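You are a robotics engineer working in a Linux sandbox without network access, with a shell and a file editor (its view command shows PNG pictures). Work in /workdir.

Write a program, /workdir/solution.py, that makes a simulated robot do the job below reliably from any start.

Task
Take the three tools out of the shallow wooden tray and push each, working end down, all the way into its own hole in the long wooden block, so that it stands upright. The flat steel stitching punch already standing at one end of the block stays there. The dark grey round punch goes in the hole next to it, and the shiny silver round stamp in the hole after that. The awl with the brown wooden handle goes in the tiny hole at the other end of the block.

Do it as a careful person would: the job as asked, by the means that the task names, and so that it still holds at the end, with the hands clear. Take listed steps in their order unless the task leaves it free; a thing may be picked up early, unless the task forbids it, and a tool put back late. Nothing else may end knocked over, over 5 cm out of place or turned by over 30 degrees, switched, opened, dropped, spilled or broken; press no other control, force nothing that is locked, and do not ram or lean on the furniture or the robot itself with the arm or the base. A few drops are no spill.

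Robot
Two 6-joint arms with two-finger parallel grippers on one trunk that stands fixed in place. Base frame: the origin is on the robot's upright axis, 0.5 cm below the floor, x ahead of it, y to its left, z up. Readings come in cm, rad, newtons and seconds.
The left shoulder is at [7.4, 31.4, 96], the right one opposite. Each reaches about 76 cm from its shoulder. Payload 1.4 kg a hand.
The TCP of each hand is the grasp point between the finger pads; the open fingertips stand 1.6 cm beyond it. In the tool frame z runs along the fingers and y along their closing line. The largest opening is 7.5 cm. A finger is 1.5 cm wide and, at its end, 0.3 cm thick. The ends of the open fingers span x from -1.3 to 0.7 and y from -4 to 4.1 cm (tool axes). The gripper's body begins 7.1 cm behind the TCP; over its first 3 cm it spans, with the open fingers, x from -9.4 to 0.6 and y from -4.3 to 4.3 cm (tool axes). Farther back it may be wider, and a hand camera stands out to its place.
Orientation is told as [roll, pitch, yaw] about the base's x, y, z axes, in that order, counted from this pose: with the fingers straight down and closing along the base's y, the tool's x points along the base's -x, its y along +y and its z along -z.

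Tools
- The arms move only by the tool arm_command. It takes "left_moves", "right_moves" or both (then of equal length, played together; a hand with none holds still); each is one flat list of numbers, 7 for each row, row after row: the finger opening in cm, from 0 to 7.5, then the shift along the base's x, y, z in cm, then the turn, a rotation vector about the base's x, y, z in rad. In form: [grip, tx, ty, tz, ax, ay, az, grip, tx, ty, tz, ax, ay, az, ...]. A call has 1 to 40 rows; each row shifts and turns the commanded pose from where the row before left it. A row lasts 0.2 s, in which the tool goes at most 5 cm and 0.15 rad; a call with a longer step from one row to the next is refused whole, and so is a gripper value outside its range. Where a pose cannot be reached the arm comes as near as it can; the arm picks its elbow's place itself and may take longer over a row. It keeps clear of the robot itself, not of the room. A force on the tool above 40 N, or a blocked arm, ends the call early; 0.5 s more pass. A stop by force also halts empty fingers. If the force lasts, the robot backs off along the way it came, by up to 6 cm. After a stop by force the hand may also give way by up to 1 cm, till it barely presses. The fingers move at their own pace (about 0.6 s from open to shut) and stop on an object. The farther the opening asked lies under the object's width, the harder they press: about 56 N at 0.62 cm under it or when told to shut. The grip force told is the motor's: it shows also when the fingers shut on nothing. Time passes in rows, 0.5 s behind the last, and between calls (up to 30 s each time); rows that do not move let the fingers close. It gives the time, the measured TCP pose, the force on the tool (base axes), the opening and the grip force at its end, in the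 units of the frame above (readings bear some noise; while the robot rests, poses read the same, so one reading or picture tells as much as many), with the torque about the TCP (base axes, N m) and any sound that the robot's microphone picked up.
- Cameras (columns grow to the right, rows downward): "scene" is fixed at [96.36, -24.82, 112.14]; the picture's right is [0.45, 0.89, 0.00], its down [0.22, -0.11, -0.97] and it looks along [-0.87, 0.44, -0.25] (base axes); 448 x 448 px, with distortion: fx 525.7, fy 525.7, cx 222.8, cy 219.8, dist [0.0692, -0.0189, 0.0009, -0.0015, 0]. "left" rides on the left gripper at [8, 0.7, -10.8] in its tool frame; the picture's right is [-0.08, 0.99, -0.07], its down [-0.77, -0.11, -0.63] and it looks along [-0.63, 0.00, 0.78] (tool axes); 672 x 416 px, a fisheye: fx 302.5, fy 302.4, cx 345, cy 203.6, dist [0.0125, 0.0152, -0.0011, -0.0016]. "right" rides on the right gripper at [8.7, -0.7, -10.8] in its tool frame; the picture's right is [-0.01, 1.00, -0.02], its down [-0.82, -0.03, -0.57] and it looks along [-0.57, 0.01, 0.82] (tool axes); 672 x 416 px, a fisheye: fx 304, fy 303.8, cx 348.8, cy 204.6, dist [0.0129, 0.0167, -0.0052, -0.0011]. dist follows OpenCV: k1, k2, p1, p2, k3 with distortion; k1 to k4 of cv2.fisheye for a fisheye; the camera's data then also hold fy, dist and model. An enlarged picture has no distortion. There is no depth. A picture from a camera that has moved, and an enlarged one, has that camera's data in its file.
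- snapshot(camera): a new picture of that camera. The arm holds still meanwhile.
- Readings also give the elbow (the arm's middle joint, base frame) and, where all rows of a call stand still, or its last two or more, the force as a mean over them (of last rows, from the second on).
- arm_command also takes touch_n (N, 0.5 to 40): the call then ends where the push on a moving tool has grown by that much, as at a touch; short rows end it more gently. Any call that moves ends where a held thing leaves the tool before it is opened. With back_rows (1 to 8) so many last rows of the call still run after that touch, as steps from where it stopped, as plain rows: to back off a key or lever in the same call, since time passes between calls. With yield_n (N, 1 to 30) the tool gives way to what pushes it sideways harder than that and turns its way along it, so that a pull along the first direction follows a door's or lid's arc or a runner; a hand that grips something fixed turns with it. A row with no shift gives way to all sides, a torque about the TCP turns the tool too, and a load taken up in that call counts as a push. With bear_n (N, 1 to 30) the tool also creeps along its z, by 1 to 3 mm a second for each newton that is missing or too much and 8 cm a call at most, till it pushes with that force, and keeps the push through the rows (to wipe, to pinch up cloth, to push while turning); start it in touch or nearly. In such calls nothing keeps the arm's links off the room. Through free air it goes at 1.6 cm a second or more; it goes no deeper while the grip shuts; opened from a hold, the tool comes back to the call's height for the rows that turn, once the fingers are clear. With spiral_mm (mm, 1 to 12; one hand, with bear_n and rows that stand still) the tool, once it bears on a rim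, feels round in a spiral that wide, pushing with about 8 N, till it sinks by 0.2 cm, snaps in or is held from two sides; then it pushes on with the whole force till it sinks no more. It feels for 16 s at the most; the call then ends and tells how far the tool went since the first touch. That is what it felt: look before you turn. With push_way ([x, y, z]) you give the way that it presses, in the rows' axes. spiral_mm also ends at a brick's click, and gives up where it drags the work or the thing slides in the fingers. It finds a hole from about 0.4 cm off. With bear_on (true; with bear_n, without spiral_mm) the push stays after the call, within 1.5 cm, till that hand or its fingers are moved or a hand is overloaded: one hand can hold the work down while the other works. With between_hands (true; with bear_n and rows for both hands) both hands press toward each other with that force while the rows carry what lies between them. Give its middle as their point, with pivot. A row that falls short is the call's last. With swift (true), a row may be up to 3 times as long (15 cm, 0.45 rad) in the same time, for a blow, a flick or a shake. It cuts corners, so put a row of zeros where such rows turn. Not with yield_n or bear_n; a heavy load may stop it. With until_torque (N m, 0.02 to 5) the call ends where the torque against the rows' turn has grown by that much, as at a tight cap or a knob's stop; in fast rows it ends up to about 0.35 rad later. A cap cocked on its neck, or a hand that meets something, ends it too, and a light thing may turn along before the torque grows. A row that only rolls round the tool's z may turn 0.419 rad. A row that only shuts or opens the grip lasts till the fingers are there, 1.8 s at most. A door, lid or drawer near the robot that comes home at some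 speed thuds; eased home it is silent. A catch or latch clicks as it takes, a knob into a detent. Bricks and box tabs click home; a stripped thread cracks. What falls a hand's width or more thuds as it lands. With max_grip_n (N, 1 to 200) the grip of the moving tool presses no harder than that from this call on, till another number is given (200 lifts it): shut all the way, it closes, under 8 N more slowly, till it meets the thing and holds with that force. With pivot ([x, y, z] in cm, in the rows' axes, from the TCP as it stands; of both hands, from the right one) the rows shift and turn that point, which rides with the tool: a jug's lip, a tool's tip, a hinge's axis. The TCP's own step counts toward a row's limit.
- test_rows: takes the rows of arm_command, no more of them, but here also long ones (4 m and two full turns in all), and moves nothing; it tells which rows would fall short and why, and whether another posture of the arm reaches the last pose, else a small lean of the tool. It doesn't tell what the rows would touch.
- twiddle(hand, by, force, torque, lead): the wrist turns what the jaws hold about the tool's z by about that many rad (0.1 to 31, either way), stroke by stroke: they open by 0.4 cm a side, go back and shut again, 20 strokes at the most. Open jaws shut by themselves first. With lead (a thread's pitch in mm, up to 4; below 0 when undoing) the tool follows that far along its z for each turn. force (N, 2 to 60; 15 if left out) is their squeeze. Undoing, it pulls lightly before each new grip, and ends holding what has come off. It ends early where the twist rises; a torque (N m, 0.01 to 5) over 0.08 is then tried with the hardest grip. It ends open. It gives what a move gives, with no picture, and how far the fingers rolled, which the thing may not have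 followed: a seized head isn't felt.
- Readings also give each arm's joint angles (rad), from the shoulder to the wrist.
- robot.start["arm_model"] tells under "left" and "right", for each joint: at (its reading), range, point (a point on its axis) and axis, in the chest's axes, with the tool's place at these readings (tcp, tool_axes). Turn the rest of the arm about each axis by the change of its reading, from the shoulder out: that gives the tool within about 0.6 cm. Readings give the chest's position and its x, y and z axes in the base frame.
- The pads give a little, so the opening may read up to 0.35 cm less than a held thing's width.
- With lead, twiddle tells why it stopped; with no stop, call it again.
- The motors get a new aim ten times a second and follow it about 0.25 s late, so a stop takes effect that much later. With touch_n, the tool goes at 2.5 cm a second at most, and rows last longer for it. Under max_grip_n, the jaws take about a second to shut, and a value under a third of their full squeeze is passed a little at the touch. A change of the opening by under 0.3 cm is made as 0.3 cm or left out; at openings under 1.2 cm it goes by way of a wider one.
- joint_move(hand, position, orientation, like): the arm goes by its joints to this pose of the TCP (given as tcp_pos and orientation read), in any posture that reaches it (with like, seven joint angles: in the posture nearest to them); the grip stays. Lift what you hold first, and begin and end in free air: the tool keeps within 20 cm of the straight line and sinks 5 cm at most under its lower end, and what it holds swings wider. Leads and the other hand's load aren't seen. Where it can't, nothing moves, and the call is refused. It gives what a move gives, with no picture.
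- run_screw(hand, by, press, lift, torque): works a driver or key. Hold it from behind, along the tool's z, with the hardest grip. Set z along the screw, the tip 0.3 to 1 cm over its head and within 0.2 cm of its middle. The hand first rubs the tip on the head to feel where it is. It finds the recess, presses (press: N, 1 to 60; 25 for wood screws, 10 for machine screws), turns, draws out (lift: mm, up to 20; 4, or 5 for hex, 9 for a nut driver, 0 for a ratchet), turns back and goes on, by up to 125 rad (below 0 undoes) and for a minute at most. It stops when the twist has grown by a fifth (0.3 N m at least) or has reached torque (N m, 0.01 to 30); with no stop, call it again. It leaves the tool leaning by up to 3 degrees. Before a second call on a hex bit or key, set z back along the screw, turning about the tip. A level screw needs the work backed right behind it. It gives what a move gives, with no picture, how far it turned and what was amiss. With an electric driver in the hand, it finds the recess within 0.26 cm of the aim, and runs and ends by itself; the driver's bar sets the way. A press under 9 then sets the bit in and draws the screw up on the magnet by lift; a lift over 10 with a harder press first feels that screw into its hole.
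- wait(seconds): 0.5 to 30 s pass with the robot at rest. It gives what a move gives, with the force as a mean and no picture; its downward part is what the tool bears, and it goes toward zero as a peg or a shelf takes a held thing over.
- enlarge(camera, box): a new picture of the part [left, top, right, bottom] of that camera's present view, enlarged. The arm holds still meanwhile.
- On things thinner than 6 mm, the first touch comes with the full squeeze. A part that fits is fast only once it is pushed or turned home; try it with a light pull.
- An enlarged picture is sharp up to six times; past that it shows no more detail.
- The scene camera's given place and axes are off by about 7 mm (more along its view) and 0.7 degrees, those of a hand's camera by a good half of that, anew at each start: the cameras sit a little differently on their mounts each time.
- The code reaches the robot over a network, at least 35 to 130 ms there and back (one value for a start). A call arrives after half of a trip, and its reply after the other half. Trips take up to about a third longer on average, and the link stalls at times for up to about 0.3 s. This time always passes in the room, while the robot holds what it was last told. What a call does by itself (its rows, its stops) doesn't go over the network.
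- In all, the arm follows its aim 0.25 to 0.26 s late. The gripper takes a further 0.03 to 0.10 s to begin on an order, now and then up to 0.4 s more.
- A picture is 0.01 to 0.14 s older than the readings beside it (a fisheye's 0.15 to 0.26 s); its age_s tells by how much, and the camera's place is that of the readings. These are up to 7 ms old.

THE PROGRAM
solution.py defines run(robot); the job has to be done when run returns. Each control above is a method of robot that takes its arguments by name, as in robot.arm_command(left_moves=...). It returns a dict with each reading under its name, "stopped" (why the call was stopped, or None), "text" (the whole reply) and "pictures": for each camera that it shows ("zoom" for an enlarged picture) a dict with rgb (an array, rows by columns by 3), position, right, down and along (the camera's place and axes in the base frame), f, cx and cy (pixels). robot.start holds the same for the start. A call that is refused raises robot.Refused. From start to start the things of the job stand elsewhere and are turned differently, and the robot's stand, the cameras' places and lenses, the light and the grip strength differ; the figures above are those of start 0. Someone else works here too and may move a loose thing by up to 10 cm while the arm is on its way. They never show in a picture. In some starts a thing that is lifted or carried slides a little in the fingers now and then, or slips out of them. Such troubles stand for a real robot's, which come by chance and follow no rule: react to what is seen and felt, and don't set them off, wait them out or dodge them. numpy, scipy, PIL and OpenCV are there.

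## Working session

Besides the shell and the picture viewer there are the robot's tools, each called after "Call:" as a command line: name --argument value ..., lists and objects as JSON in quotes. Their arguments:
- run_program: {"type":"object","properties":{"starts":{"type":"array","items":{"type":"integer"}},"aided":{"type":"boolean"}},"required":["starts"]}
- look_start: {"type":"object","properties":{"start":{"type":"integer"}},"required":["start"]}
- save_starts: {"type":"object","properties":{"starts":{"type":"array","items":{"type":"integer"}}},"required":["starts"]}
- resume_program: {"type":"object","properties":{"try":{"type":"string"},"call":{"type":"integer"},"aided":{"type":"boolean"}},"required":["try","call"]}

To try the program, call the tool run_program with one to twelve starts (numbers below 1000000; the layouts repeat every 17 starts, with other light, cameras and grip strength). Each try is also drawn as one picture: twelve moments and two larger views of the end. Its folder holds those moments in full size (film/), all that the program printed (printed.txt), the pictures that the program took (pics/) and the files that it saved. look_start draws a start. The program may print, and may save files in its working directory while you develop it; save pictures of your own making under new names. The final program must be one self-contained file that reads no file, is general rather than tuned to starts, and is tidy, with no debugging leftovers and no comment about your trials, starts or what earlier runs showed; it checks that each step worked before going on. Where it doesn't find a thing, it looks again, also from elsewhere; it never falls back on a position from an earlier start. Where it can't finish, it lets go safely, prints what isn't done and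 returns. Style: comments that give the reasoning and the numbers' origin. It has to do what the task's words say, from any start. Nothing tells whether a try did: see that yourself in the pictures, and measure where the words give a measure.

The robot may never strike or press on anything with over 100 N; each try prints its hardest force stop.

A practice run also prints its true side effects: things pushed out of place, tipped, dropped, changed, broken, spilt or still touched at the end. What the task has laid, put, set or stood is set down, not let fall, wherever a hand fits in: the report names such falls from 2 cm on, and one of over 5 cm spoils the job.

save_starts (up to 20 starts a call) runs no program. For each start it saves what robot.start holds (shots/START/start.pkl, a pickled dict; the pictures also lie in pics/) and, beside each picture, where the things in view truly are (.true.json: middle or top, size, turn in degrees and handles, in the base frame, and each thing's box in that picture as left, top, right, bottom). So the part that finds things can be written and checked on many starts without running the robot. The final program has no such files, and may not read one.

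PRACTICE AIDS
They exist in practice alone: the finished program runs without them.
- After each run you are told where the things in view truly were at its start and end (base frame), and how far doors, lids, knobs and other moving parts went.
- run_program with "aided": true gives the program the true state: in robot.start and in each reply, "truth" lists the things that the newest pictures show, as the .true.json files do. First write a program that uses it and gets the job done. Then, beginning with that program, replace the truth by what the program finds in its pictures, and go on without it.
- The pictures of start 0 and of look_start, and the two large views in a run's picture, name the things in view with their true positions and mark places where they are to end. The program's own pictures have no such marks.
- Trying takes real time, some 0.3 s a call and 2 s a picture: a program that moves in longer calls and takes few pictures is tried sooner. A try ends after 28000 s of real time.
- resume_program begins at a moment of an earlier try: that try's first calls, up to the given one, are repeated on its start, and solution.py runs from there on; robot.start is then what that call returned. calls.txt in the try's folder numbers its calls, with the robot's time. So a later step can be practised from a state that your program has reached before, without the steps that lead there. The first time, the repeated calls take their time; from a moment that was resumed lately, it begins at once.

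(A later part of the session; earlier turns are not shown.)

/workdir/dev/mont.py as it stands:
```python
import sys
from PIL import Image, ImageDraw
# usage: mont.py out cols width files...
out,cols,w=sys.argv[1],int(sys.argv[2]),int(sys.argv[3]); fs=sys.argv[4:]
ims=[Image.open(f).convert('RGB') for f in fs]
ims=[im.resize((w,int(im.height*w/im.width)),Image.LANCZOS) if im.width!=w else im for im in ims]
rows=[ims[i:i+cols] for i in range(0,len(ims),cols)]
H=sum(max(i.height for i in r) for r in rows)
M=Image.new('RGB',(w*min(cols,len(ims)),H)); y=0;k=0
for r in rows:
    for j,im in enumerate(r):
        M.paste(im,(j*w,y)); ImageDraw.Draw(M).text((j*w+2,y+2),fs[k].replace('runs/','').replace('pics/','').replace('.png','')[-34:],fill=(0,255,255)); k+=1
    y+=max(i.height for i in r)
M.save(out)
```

Call:
run_program --starts '[0,3,4,6,7,8,12,13]' --aided true

```text
start 0: the program ran to its end; ended at 12 s after 10 calls; force stops 0; side effects: none; picture: runs/006_start0/film.png
truly, at the start (base frame, cm): round hole punch middle [40.2, 27.8, 81.5], turned -96.0 degrees; round hole punch hole top [46.7, 1.3, 81.3], turned -91.0 degrees; star stamp middle [39.7, 22.1, 81.5], turned -96.0 degrees; star stamp hole top [46.6, -3.5, 81.3], turned -91.0 degrees; scratch awl middle [39.9, 19.5, 82.2], turned 128.0 degrees; awl hole top [46.5, -8.3, 81.3], turned -91.0 degrees; stitching punch middle [46.8, 6.1, 86.8], turned -99.0 degrees; tool block middle [46.6, -1.1, 82.5], turned -91.0 degrees; finished work tray middle [40.5, 22.8, 81.7], turned -96.0 degrees; clamp screw middle [62.7, 8.4, 89.0], turned to 0.0 degrees (shut 0.0, open 720.0); opened needle packet middle [62.6, 0.6, 80.6], its own corners [[58.5, 3.2, 80.5], [60.3, -3.7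, 80.5], [66.7, -2.1, 80.5], [64.9, 4.9, 80.5]], 100% lying open; clamp jaw middle [61.8, 16.1, 89.1], slid to 0.0 (shut 0.0, open 0.8); bone folder middle [67.4, -6.6, 80.8], turned -18.0 degrees
truly, at the end (base frame, cm): round hole punch middle [40.2, 27.8, 81.5], turned -96.0 degrees; round hole punch hole top [46.7, 1.3, 81.3], turned -91.0 degrees; star stamp middle [39.7, 22.1, 81.5], turned -96.0 degrees; star stamp hole top [46.6, -3.5, 81.3], turned -91.0 degrees; scratch awl middle [39.9, 19.5, 82.2], turned 128.0 degrees; awl hole top [46.5, -8.3, 81.3], turned -91.0 degrees; stitching punch middle [46.8, 6.1, 86.8], turned -99.0 degrees; finished work tray middle [40.5, 22.8, 81.7], turned -96.0 degrees; leather offcut middle [57.4, 22.8, 80.6], turned 19.0 degrees; clamp jaw middle [61.8, 16.1, 89.1], slid to 0.0 (shut 0.0, open 0.8); tool block middle [46.6, -1.1, 82.5], turned -91.0 degrees; clamp screw middle [62.7, 8.4, 89.0], turned to 0.0 degrees (shut 0.0, open 720.0); leather offcut middle [67.9, 27.9, 80.6], turned -14.0 degrees; opened needle packet middle [62.6, 0.6, 80.6], its own corners [[58.5, 3.2, 80.5], [60.3, -3.7, 80.5], [66.7, -2.1, 80.5], [64.9, 4.9, 80.5]], 100% lying open; punching pad middle [64.7, 44.1, 83.6], turned -86.0 degrees; granite slab middle [64.7, 44.1, 81.9], turned -83.0 degrees
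truly, parts that move: clamp screw turns from 0 (shut) to 720 (open) degrees: 0 at the start, 0 to 0 on the way, 0 at the end; clamp jaw slides from 0 (shut) to 8 (open) mm: 0 at the start, 0 to 0 on the way, 0 at the end; car key fob unlock button slides from 0 (shut) to 1 (open) mm: -0 at the start, -0 to -0 on the way, -0 at the end

start 3: the program ran to its end; ended at 12 s after 10 calls; force stops 0; side effects: none; picture: runs/006_start3/film.png
truly, at the start (base frame, cm): round hole punch middle [52.1, 5.9, 81.2], turned -110.0 degrees; round hole punch hole top [52.4, -23.6, 80.8], turned -73.0 degrees; star stamp middle [49.9, 0.1, 81.2], turned -110.0 degrees; star stamp hole top [53.8, -28.2, 80.8], turned -73.0 degrees; scratch awl middle [49.4, -3.8, 81.9], turned 93.0 degrees; awl hole top [55.2, -32.8, 80.8], turned -73.0 degrees; stitching punch middle [51.0, -19.0, 86.3], turned 107.0 degrees; tool block middle [53.1, -25.9, 82.0], turned -73.0 degrees; finished work tray middle [51.0, -0.4, 81.3], turned -110.0 degrees; waxed thread middle [64.8, -40.1, 80.2]
truly, at the end (base frame, cm): round hole punch middle [52.1, 5.9, 81.2], turned -110.0 degrees; round hole punch hole top [52.4, -23.6, 80.8], turned -73.0 degrees; star stamp middle [49.9, 0.1, 81.2], turned -110.0 degrees; star stamp hole top [53.8, -28.2, 80.8], turned -73.0 degrees; scratch awl middle [49.4, -3.8, 81.9], turned 93.0 degrees; awl hole top [55.2, -32.8, 80.8], turned -73.0 degrees; stitching punch middle [51.0, -19.0, 86.3], turned 107.0 degrees; finished work tray middle [51.0, -0.4, 81.3], turned -110.0 degrees; clamp screw middle [69.2, -1.6, 88.6], turned to 0.0 degrees (shut 0.0, open 720.0); opened needle packet middle [68.1, -9.3, 80.1],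 its own corners [[64.4, -6.2, 80.1], [65.3, -13.3, 80.1], [71.8, -12.5, 80.1], [70.9, -5.3, 80.1]], 100% lying open; clamp jaw middle [69.3, 6.2, 88.7], slid to 0.0 (shut 0.0, open 0.8); tool block middle [53.1, -25.9, 82.0], turned -73.0 degrees; bone folder middle [72.0, -17.1, 80.4], turned -25.0 degrees; leather offcut middle [79.5, -4.4, 80.2], turned -105.0 degrees; glue spatula middle [81.7, -10.4, 80.3], turned -39.0 degrees; leather key fob holder middle [72.5, -31.8, 81.2], turned -148.0 degrees
truly, parts that move: clamp screw turns from 0 (shut) to 720 (open) degrees: 0 at the start, 0 to 0 on the way, 0 at the end; clamp jaw slides from 0 (shut) to 8 (open) mm: 0 at the start, 0 to 0 on the way, 0 at the end

start 4: the program ran to its end; ended at 13 s after 10 calls; force stops 0; side effects: none; picture: runs/006_start4/film.png
truly, at the start (base frame, cm): round hole punch middle [44.3, 30.4, 80.6], turned -74.0 degrees; round hole punch hole top [51.5, 0.9, 80.3], turned -83.0 degrees; star stamp middle [45.9, 24.3, 80.6], turned -74.0 degrees; star stamp hole top [52.0, -3.9, 80.3], turned -83.0 degrees; scratch awl middle [48.1, 20.8, 81.3], turned 107.0 degrees; awl hole top [52.6, -8.7, 80.3], turned -83.0 degrees; stitching punch middle [50.9, 5.6, 85.8], turned 101.0 degrees; tool block middle [51.7, -1.5, 81.5], turned -83.0 degrees; finished work tray middle [47.0, 24.5, 80.8], turned -74.0 degrees; spare harness needle middle [60.4, -16.4, 79.5], turned -77.0 degrees; spare harness needle middle [61.7, -13.8, 79.5], turned -60.0 degrees; clamp screw middle [68.3, 8.2, 88.0], turned to 0.0 degrees (shut 0.0, open 720.0)
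truly, at the end (base frame, cm): round hole punch middle [44.3, 30.4, 80.6], turned -74.0 degrees; round hole punch hole top [51.5, 0.9, 80.3], turned -83.0 degrees; star stamp middle [45.9, 24.3, 80.6], turned -74.0 degrees; star stamp hole top [52.0, -3.9, 80.3], turned -83.0 degrees; scratch awl middle [48.1, 20.8, 81.3], turned 107.0 degrees; awl hole top [52.6, -8.7, 80.3], turned -83.0 degrees; stitching punch middle [50.9, 5.6, 85.8], turned 101.0 degrees; finished work tray middle [47.0, 24.5, 80.8], turned -74.0 degrees; clamp jaw middle [67.5, 16.0, 88.1], slid to 0.0 (shut 0.0, open 0.8); leather offcut middle [67.9, 22.8, 79.6], turned 3.0 degrees; tool block middle [51.7, -1.5, 81.5], turned -83.0 degrees; clamp screw middle [68.3, 8.2, 88.0], turned to 0.0 degrees (shut 0.0, open 720.0); leather offcut middle [73.9, 27.6, 79.6], turned -15.0 degrees; opened needle packet middle [68.0, 0.4, 79.6], its own corners [[63.9, 3.2, 79.5], [65.6, -3.8, 79.5], [72.0, -2.3, 79.5], [70.4, 4.7, 79.5]], 100% lying open; spare harness needle middle [60.4, -16.4, 79.5], turned -77.0 degrees; spare harness needle middle [61.7, -13.8, 79.5], turned -60.0 degrees
truly, parts that move: clamp screw turns from 0 (shut) to 720 (open) degrees: 0 at the start, 0 to 0 on the way, 0 at the end; clamp jaw slides from 0 (shut) to 8 (open) mm: 0 at the start, 0 to 0 on the way, 0 at the end

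start 6: the program ran to its end; ended at 13 s after 10 calls; force stops 0; side effects: none; picture: runs/006_start6/film.png
truly, at the start (base frame, cm): round hole punch middle [46.2, 29.6, 81.7], turned -80.0 degrees; round hole punch hole top [49.6, -1.2, 81.4], turned -69.0 degrees; star stamp middle [47.2, 23.5, 81.7], turned -80.0 degrees; star stamp hole top [51.3, -5.7, 81.4], turned -69.0 degrees; scratch awl middle [48.8, 20.1, 82.4], turned 178.0 degrees; awl hole top [53.0, -10.2, 81.4], turned -69.0 degrees; stitching punch middle [47.9, 3.2, 86.9], turned 117.0 degrees; tool block middle [50.4, -3.5, 82.6], turned -69.0 degrees; broken needle point middle [60.9, -10.2, 80.6], turned -99.0 degrees; finished work tray middle [48.4, 23.6, 81.9], turned -80.0 degrees; clamp screw middle [67.0, 3.2, 89.1], turned to 0.0 degrees (shut 0.0, open 720.0); opened needle packet middle [66.1, -4.5, 80.7], its own corners [[62.3, -1.4, 80.6], [63.4, -8.6, 80.6], [70.0, -7.5, 80.6], [68.8, -0.4, 80.6]], 100% lying open
truly, at the end (base frame, cm): round hole punch middle [46.2, 29.6, 81.7], turned -80.0 degrees; round hole punch hole top [49.6, -1.2, 81.4], turned -69.0 degrees; star stamp middle [47.2, 23.5, 81.7], turned -80.0 degrees; star stamp hole top [51.3, -5.7, 81.4], turned -69.0 degrees; scratch awl middle [48.8, 20.1, 82.4], turned 178.0 degrees; awl hole top [53.0, -10.2, 81.4], turned -69.0 degrees; stitching punch middle [47.9, 3.2, 86.9], turned 117.0 degrees; finished work tray middle [48.4, 23.6, 81.9], turned -80.0 degrees; leather offcut middle [63.0, 21.4, 80.7], turned 16.0 degrees; clamp jaw middle [66.9, 11.0, 89.2], slid to 0.0 (shut 0.0, open 0.8); clamp screw middle [67.0, 3.2, 89.1], turned to 0.0 degrees (shut 0.0,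 open 720.0); tool block middle [50.4, -3.5, 82.6], turned -69.0 degrees; leather offcut middle [74.1, 22.2, 80.7], turned -19.0 degrees; punching pad middle [71.0, 38.1, 83.9], turned -95.0 degrees; granite slab middle [71.0, 38.1, 82.0], turned -92.0 degrees; broken needle point middle [60.9, -10.2, 80.6], turned -99.0 degrees
truly, parts that move: clamp screw turns from 0 (shut) to 720 (open) degrees: 0 at the start, 0 to 0 on the way, 0 at the end; clamp jaw slides from 0 (shut) to 8 (open) mm: 0 at the start, 0 to 0 on the way, 0 at the end; car key fob unlock button slides from 0 (shut) to 1 (open) mm: -0 at the start, -0 to -0 on the way, -0 at the end

start 7: the program ran to its end; ended at 12 s after 10 calls; force stops 0; side effects: none; picture: runs/006_start7/film.png
truly, at the start (base frame, cm): round hole punch middle [41.1, 15.2, 80.9], turned -92.0 degrees; round hole punch hole top [41.4, -15.1, 80.6], turned -99.0 degrees; star stamp middle [40.8, 9.0, 80.9], turned -92.0 degrees; star stamp hole top [40.6, -19.9, 80.6], turned -99.0 degrees; scratch awl middle [41.7, 5.4, 81.6], turned 166.0 degrees; awl hole top [39.9, -24.6, 80.6], turned -99.0 degrees; stitching punch middle [42.1, -10.4, 86.1], turned 71.0 degrees; tool block middle [41.0, -17.5, 81.8], turned -99.0 degrees; waxed thread middle [55.3, -40.8, 79.9]; leather key fob holder middle [63.8, -31.7, 81.0], turned -153.0 degrees; bone folder middle [64.6, -17.0, 80.1], turned -30.0 degrees; opened needle packet middle [61.4, -8.9, 79.9], its own corners [[58.0, -5.4, 79.8], [58.2, -12.6, 79.8], [64.8, -12.4, 79.8], [64.6, -5.2, 79.8]], 100% lying open; clamp screw middle [63.2, -1.3, 88.3], turned to 0.0 degrees (shut 0.0, open 720.0); finished work tray middle [42.0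, 8.9, 81.1], turned -92.0 degrees; thread burner middle [59.2, -51.9, 80.7], turned -29.0 degrees; pliers handle middle [66.5, -44.5, 80.3], turned to 11.0 degrees (shut 11.0, open 0.0)
truly, at the end (base frame, cm): round hole punch middle [41.1, 15.2, 80.9], turned -92.0 degrees; round hole punch hole top [41.4, -15.1, 80.6], turned -99.0 degrees; star stamp middle [40.8, 9.0, 80.9], turned -92.0 degrees; star stamp hole top [40.6, -19.9, 80.6], turned -99.0 degrees; scratch awl middle [41.7, 5.4, 81.6], turned 166.0 degrees; awl hole top [39.9, -24.6, 80.6], turned -99.0 degrees; stitching punch middle [42.1, -10.4, 86.1], turned 71.0 degrees; finished work tray middle [42.0, 8.9, 81.1], turned -92.0 degrees; tool block middle [41.0, -17.5, 81.8], turned -99.0 degrees; clamp jaw middle [63.9, 6.4, 88.5], slid to 0.0 (shut 0.0, open 0.8); clamp screw middle [63.2, -1.3, 88.3], turned to 0.0 degrees (shut 0.0, open 720.0); opened needle packet middle [61.4, -8.9, 79.9], its own corners [[58.0, -5.4, 79.8], [58.2, -12.6, 79.8], [64.8, -12.4, 79.8], [64.6, -5.2, 79.8]], 100% lying open; leather offcut middle [72.4, 16.7, 80.0], turned -26.0 degrees; bone folder middle [64.6, -17.0, 80.1], turned -30.0 degrees; leather key fob holder middle [63.8, -31.7, 81.0], turned -153.0 degrees; waxed thread middle [55.3, -40.8, 79.9]
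truly, parts that move: clamp screw turns from 0 (shut) to 720 (open) degrees: 0 at the start, 0 to 0 on the way, 0 at the end; pliers handle turns from 11 (shut) to 0 (open) degrees: 11 at the start, 11 to 11 on the way, 11 at the end; clamp jaw slides from 0 (shut) to 8 (open) mm: 0 at the start, 0 to 0 on the way, 0 at the end; red key loop rivet slides from 0 (shut) to 2 (open) mm: -0 at the start, -0 to -0 on the way, -0 at the end

start 8: the program ran to its end; ended at 8 s after 8 calls; force stops 0; side effects: none; picture: runs/006_start8/film.png
truly, at the start (base frame, cm): round hole punch middle [50.5, 1.6, 81.3], turned -77.0 degrees; round hole punch hole top [50.4, -26.5, 81.0], turned -77.0 degrees; star stamp middle [51.9, -3.9, 81.3], turned -77.0 degrees; star stamp hole top [51.6, -31.1, 81.0], turned -77.0 degrees; scratch awl middle [53.0, -6.3, 82.0], turned 147.0 degrees; awl hole top [52.7, -35.8, 81.0], turned -77.0 degrees; stitching punch middle [49.3, -21.8, 86.5], turned 103.0 degrees; tool block middle [51.0, -28.8, 82.2], turned -77.0 degrees; finished work tray middle [52.5, -3.0, 81.4], turned -77.0 degrees; waxed thread middle [62.9, -42.1, 80.3]; opened needle packet middle [68.9, -11.9, 80.3], its own corners [[65.4, -8.5, 80.3], [65.8, -15.7, 80.3], [72.4, -15.4, 80.3], [72.0, -8.2, 80.3]], 100% lying open; bone folder middle [72.2, -20.0, 80.5], turned -29.0 degrees; clamp screw middle [70.6, -4.3, 88.7], turned to 0.0 degrees (shut 0.0, open 720.0)
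truly, at the end (base frame, cm): round hole punch middle [50.5, 1.6, 81.3], turned -77.0 degrees; round hole punch hole top [50.4, -26.5, 81.0], turned -77.0 degrees; star stamp middle [51.9, -3.9, 81.3], turned -77.0 degrees; star stamp hole top [51.6, -31.1, 81.0], turned -77.0 degrees; scratch awl middle [53.0, -6.3, 82.0], turned 147.0 degrees; awl hole top [52.7, -35.8, 81.0], turned -77.0 degrees; stitching punch middle [49.3, -21.8, 86.5], turned 103.0 degrees; finished work tray middle [52.5, -3.0, 81.4], turned -77.0 degrees; clamp screw middle [70.6, -4.3, 88.7], turned to 0.0 degrees (shut 0.0, open 720.0); opened needle packet middle [68.9, -11.9, 80.3], its own corners [[65.4, -8.5, 80.3], [65.8, -15.7, 80.3], [72.4, -15.4, 80.3], [72.0, -8.2, 80.3]], 100% lying open; clamp jaw middle [71.3, 3.4, 88.9], slid to 0.0 (shut 0.0, open 0.8); tool block middle [51.0, -28.8, 82.2], turned -77.0 degrees; bone folder middle [72.2, -20.0, 80.5], turned -29.0 degrees; leather offcut middle [82.2, -8.4, 80.4], turned -23.0 degrees; glue spatula middle [79.6, -17.9, 80.5], turned -21.0 degrees; leather strap middle [84.9, -4.9, 80.4], turned 6.0 degrees
truly, parts that move: clamp screw turns from 0 (shut) to 720 (open) degrees: 0 at the start, 0 to 0 on the way, 0 at the end; clamp jaw slides from 0 (shut) to 8 (open) mm: 0 at the start, 0 to 0 on the way, 0 at the end

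start 12: the program ran to its end; ended at 12 s after 10 calls; force stops 0; side effects: none; picture: runs/006_start12/film.png
truly, at the start (base frame, cm): round hole punch middle [48.8, 22.1, 80.4], turned -73.0 degrees; round hole punch hole top [57.0, -6.5, 80.1], turned -67.0 degrees; star stamp middle [50.6, 17.2, 80.4], turned -73.0 degrees; star stamp hole top [58.9, -10.9, 80.1], turned -67.0 degrees; scratch awl middle [51.8, 14.5, 81.1], turned 150.0 degrees; awl hole top [60.8, -15.4, 80.1], turned -67.0 degrees; stitching punch middle [55.2, -2.1, 85.6], turned -69.0 degrees; tool block middle [58.0, -8.7, 81.3], turned -67.0 degrees; finished work tray middle [51.1, 17.7, 80.5], turned -73.0 degrees
truly, at the end (base frame, cm): round hole punch middle [48.8, 22.1, 80.4], turned -73.0 degrees; round hole punch hole top [57.0, -6.5, 80.1], turned -67.0 degrees; star stamp middle [50.6, 17.2, 80.4], turned -73.0 degrees; star stamp hole top [58.9, -10.9, 80.1], turned -67.0 degrees; scratch awl middle [51.8, 14.5, 81.1], turned 150.0 degrees; awl hole top [60.8, -15.4, 80.1], turned -67.0 degrees; stitching punch middle [55.2, -2.1, 85.6], turned -69.0 degrees; finished work tray middle [51.1, 17.7, 80.5], turned -73.0 degrees; clamp jaw middle [71.8, 12.1, 88.0], slid to 0.0 (shut 0.0, open 0.8); clamp screw middle [72.3, 4.3, 87.8], turned to 0.0 degrees (shut 0.0, open 720.0); leather offcut middle [74.3, 20.5, 79.5], turned 48.0 degrees; tool block middle [58.0, -8.7, 81.3], turned -67.0 degrees; opened needle packet middle [71.8, -3.4, 79.4], its own corners [[67.9, -0.6, 79.4], [69.3, -7.6, 79.4], [75.8, -6.3, 79.4], [74.3, 0.8, 79.4]], 100% lying open; leather offcut middle [78.5, 23.6, 79.5], turned -16.0 degrees; punching pad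 middle [71.8, 40.1, 82.7], turned -29.0 degrees; granite slab middle [71.8, 40.1, 80.8], turned -26.0 degrees
truly, parts that move: clamp screw turns from 0 (shut) to 720 (open) degrees: 0 at the start, 0 to 0 on the way, 0 at the end; car key fob lock button slides from 0 (shut) to 1 (open) mm: -0 at the start, -0 to -0 on the way, -0 at the end; clamp jaw slides from 0 (shut) to 8 (open) mm: 0 at the start, 0 to 0 on the way, 0 at the end

start 13: the program ran to its end; ended at 14 s after 10 calls; force stops 0; side effects: none; picture: runs/006_start13/film.png
truly, at the start (base frame, cm): round hole punch middle [41.2, 37.7, 82.1], turned -72.0 degrees; round hole punch hole top [48.0, 7.2, 81.8], turned -89.0 degrees; star stamp middle [43.1, 31.8, 82.1], turned -72.0 degrees; star stamp hole top [48.1, 2.4, 81.8], turned -89.0 degrees; scratch awl middle [45.1, 28.6, 82.8], turned -174.0 degrees; awl hole top [48.1, -2.4, 81.8], turned -89.0 degrees; stitching punch middle [47.9, 12.0, 87.3], turned -75.0 degrees; tool block middle [48.0, 4.8, 83.0], turned -89.0 degrees; spare harness needle middle [58.0, -10.0, 81.1], turned -71.0 degrees; finished work tray middle [44.2, 32.0, 82.3], turned -72.0 degrees; spare harness needle middle [60.1, -15.4, 81.1], turned -59.0 degrees; spare harness needle middle [60.9, -13.7, 81.1], turned -46.0 degrees; clamp screw middle [64.7, 12.0, 89.5], turned to 0.0 degrees (shut 0.0, open 720.0); opened needle packet middle [64.3, 4.3, 81.1], its own corners [[60.3, 7.1, 81.0], [61.9, 0.0, 81.0], [68.3, 1.5, 81.0], [66.8, 8.5, 81.0]], 100% lying open
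truly, at the end (base frame, cm): round hole punch middle [41.2, 37.7, 82.1], turned -72.0 degrees; round hole punch hole top [48.0, 7.2, 81.8], turned -89.0 degrees; star stamp middle [43.1, 31.8, 82.1], turned -72.0 degrees; star stamp hole top [48.1, 2.4, 81.8], turned -89.0 degrees; scratch awl middle [45.1, 28.6, 82.8], turned -174.0 degrees; awl hole top [48.1, -2.4, 81.8], turned -89.0 degrees; stitching punch middle [47.9, 12.0, 87.3], turned -75.0 degrees; finished work tray middle [44.2, 32.0, 82.3], turned -72.0 degrees; clamp jaw middle [64.1, 19.8, 89.6], slid to 0.0 (shut 0.0, open 0.8); leather offcut middle [66.9, 29.9, 81.1], turned 87.0 degrees; tool block middle [48.0, 4.8, 83.0], turned -89.0 degrees; clamp screw middle [64.7, 12.0, 89.5], turned to 0.0 degrees (shut 0.0, open 720.0); leather offcut middle [70.6, 31.4, 81.1], turned -15.0 degrees; spare harness needle middle [58.0, -10.0, 81.1], turned -71.0 degrees; spare harness needle middle [60.1, -15.4, 81.1], turned -59.0 degrees; spare harness needle middle [60.9, -13.7, 81.1], turned -46.0 degrees
truly, parts that move: clamp screw turns from 0 (shut) to 720 (open) degrees: 0 at the start, 0 to 0 on the way, 0 at the end; car key fob unlock button slides from 0 (shut) to 1 (open) mm: -0 at the start, -0 to -0 on the way, -0 at the end; car key fob lock button slides from 0 (shut) to 1 (open) mm: -0 at the start, -0 to -0 on the way, -0 at the end; clamp jaw slides from 0 (shut) to 8 (open) mm: 0 at the start, 0 to 0 on the way, 0 at the end
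```

```bash
cd /workdir; ls runs/006_start0 runs/006_start0/pics | tr '\n' ' '; python3 dev/mont.py dev/m.png 5 380 $(for s in 0 4 6 8; do ls runs/006_start$s/pics/*zoom.png; done)
```

```text
runs/006_start0: calls.txt film film.png log.txt pics printed.txt solution.py  runs/006_start0/pics: 000_left.json 000_left.png 000_right.json 000_right.png 000_scene.json 000_scene.png 002_zoom.json 002_zoom.png 005_zoom.json 005_zoom.png 007_zoom.json 007_zoom.png 009_zoom.json 009_zoom.png 012_zoom.json 012_zoom.png 
```

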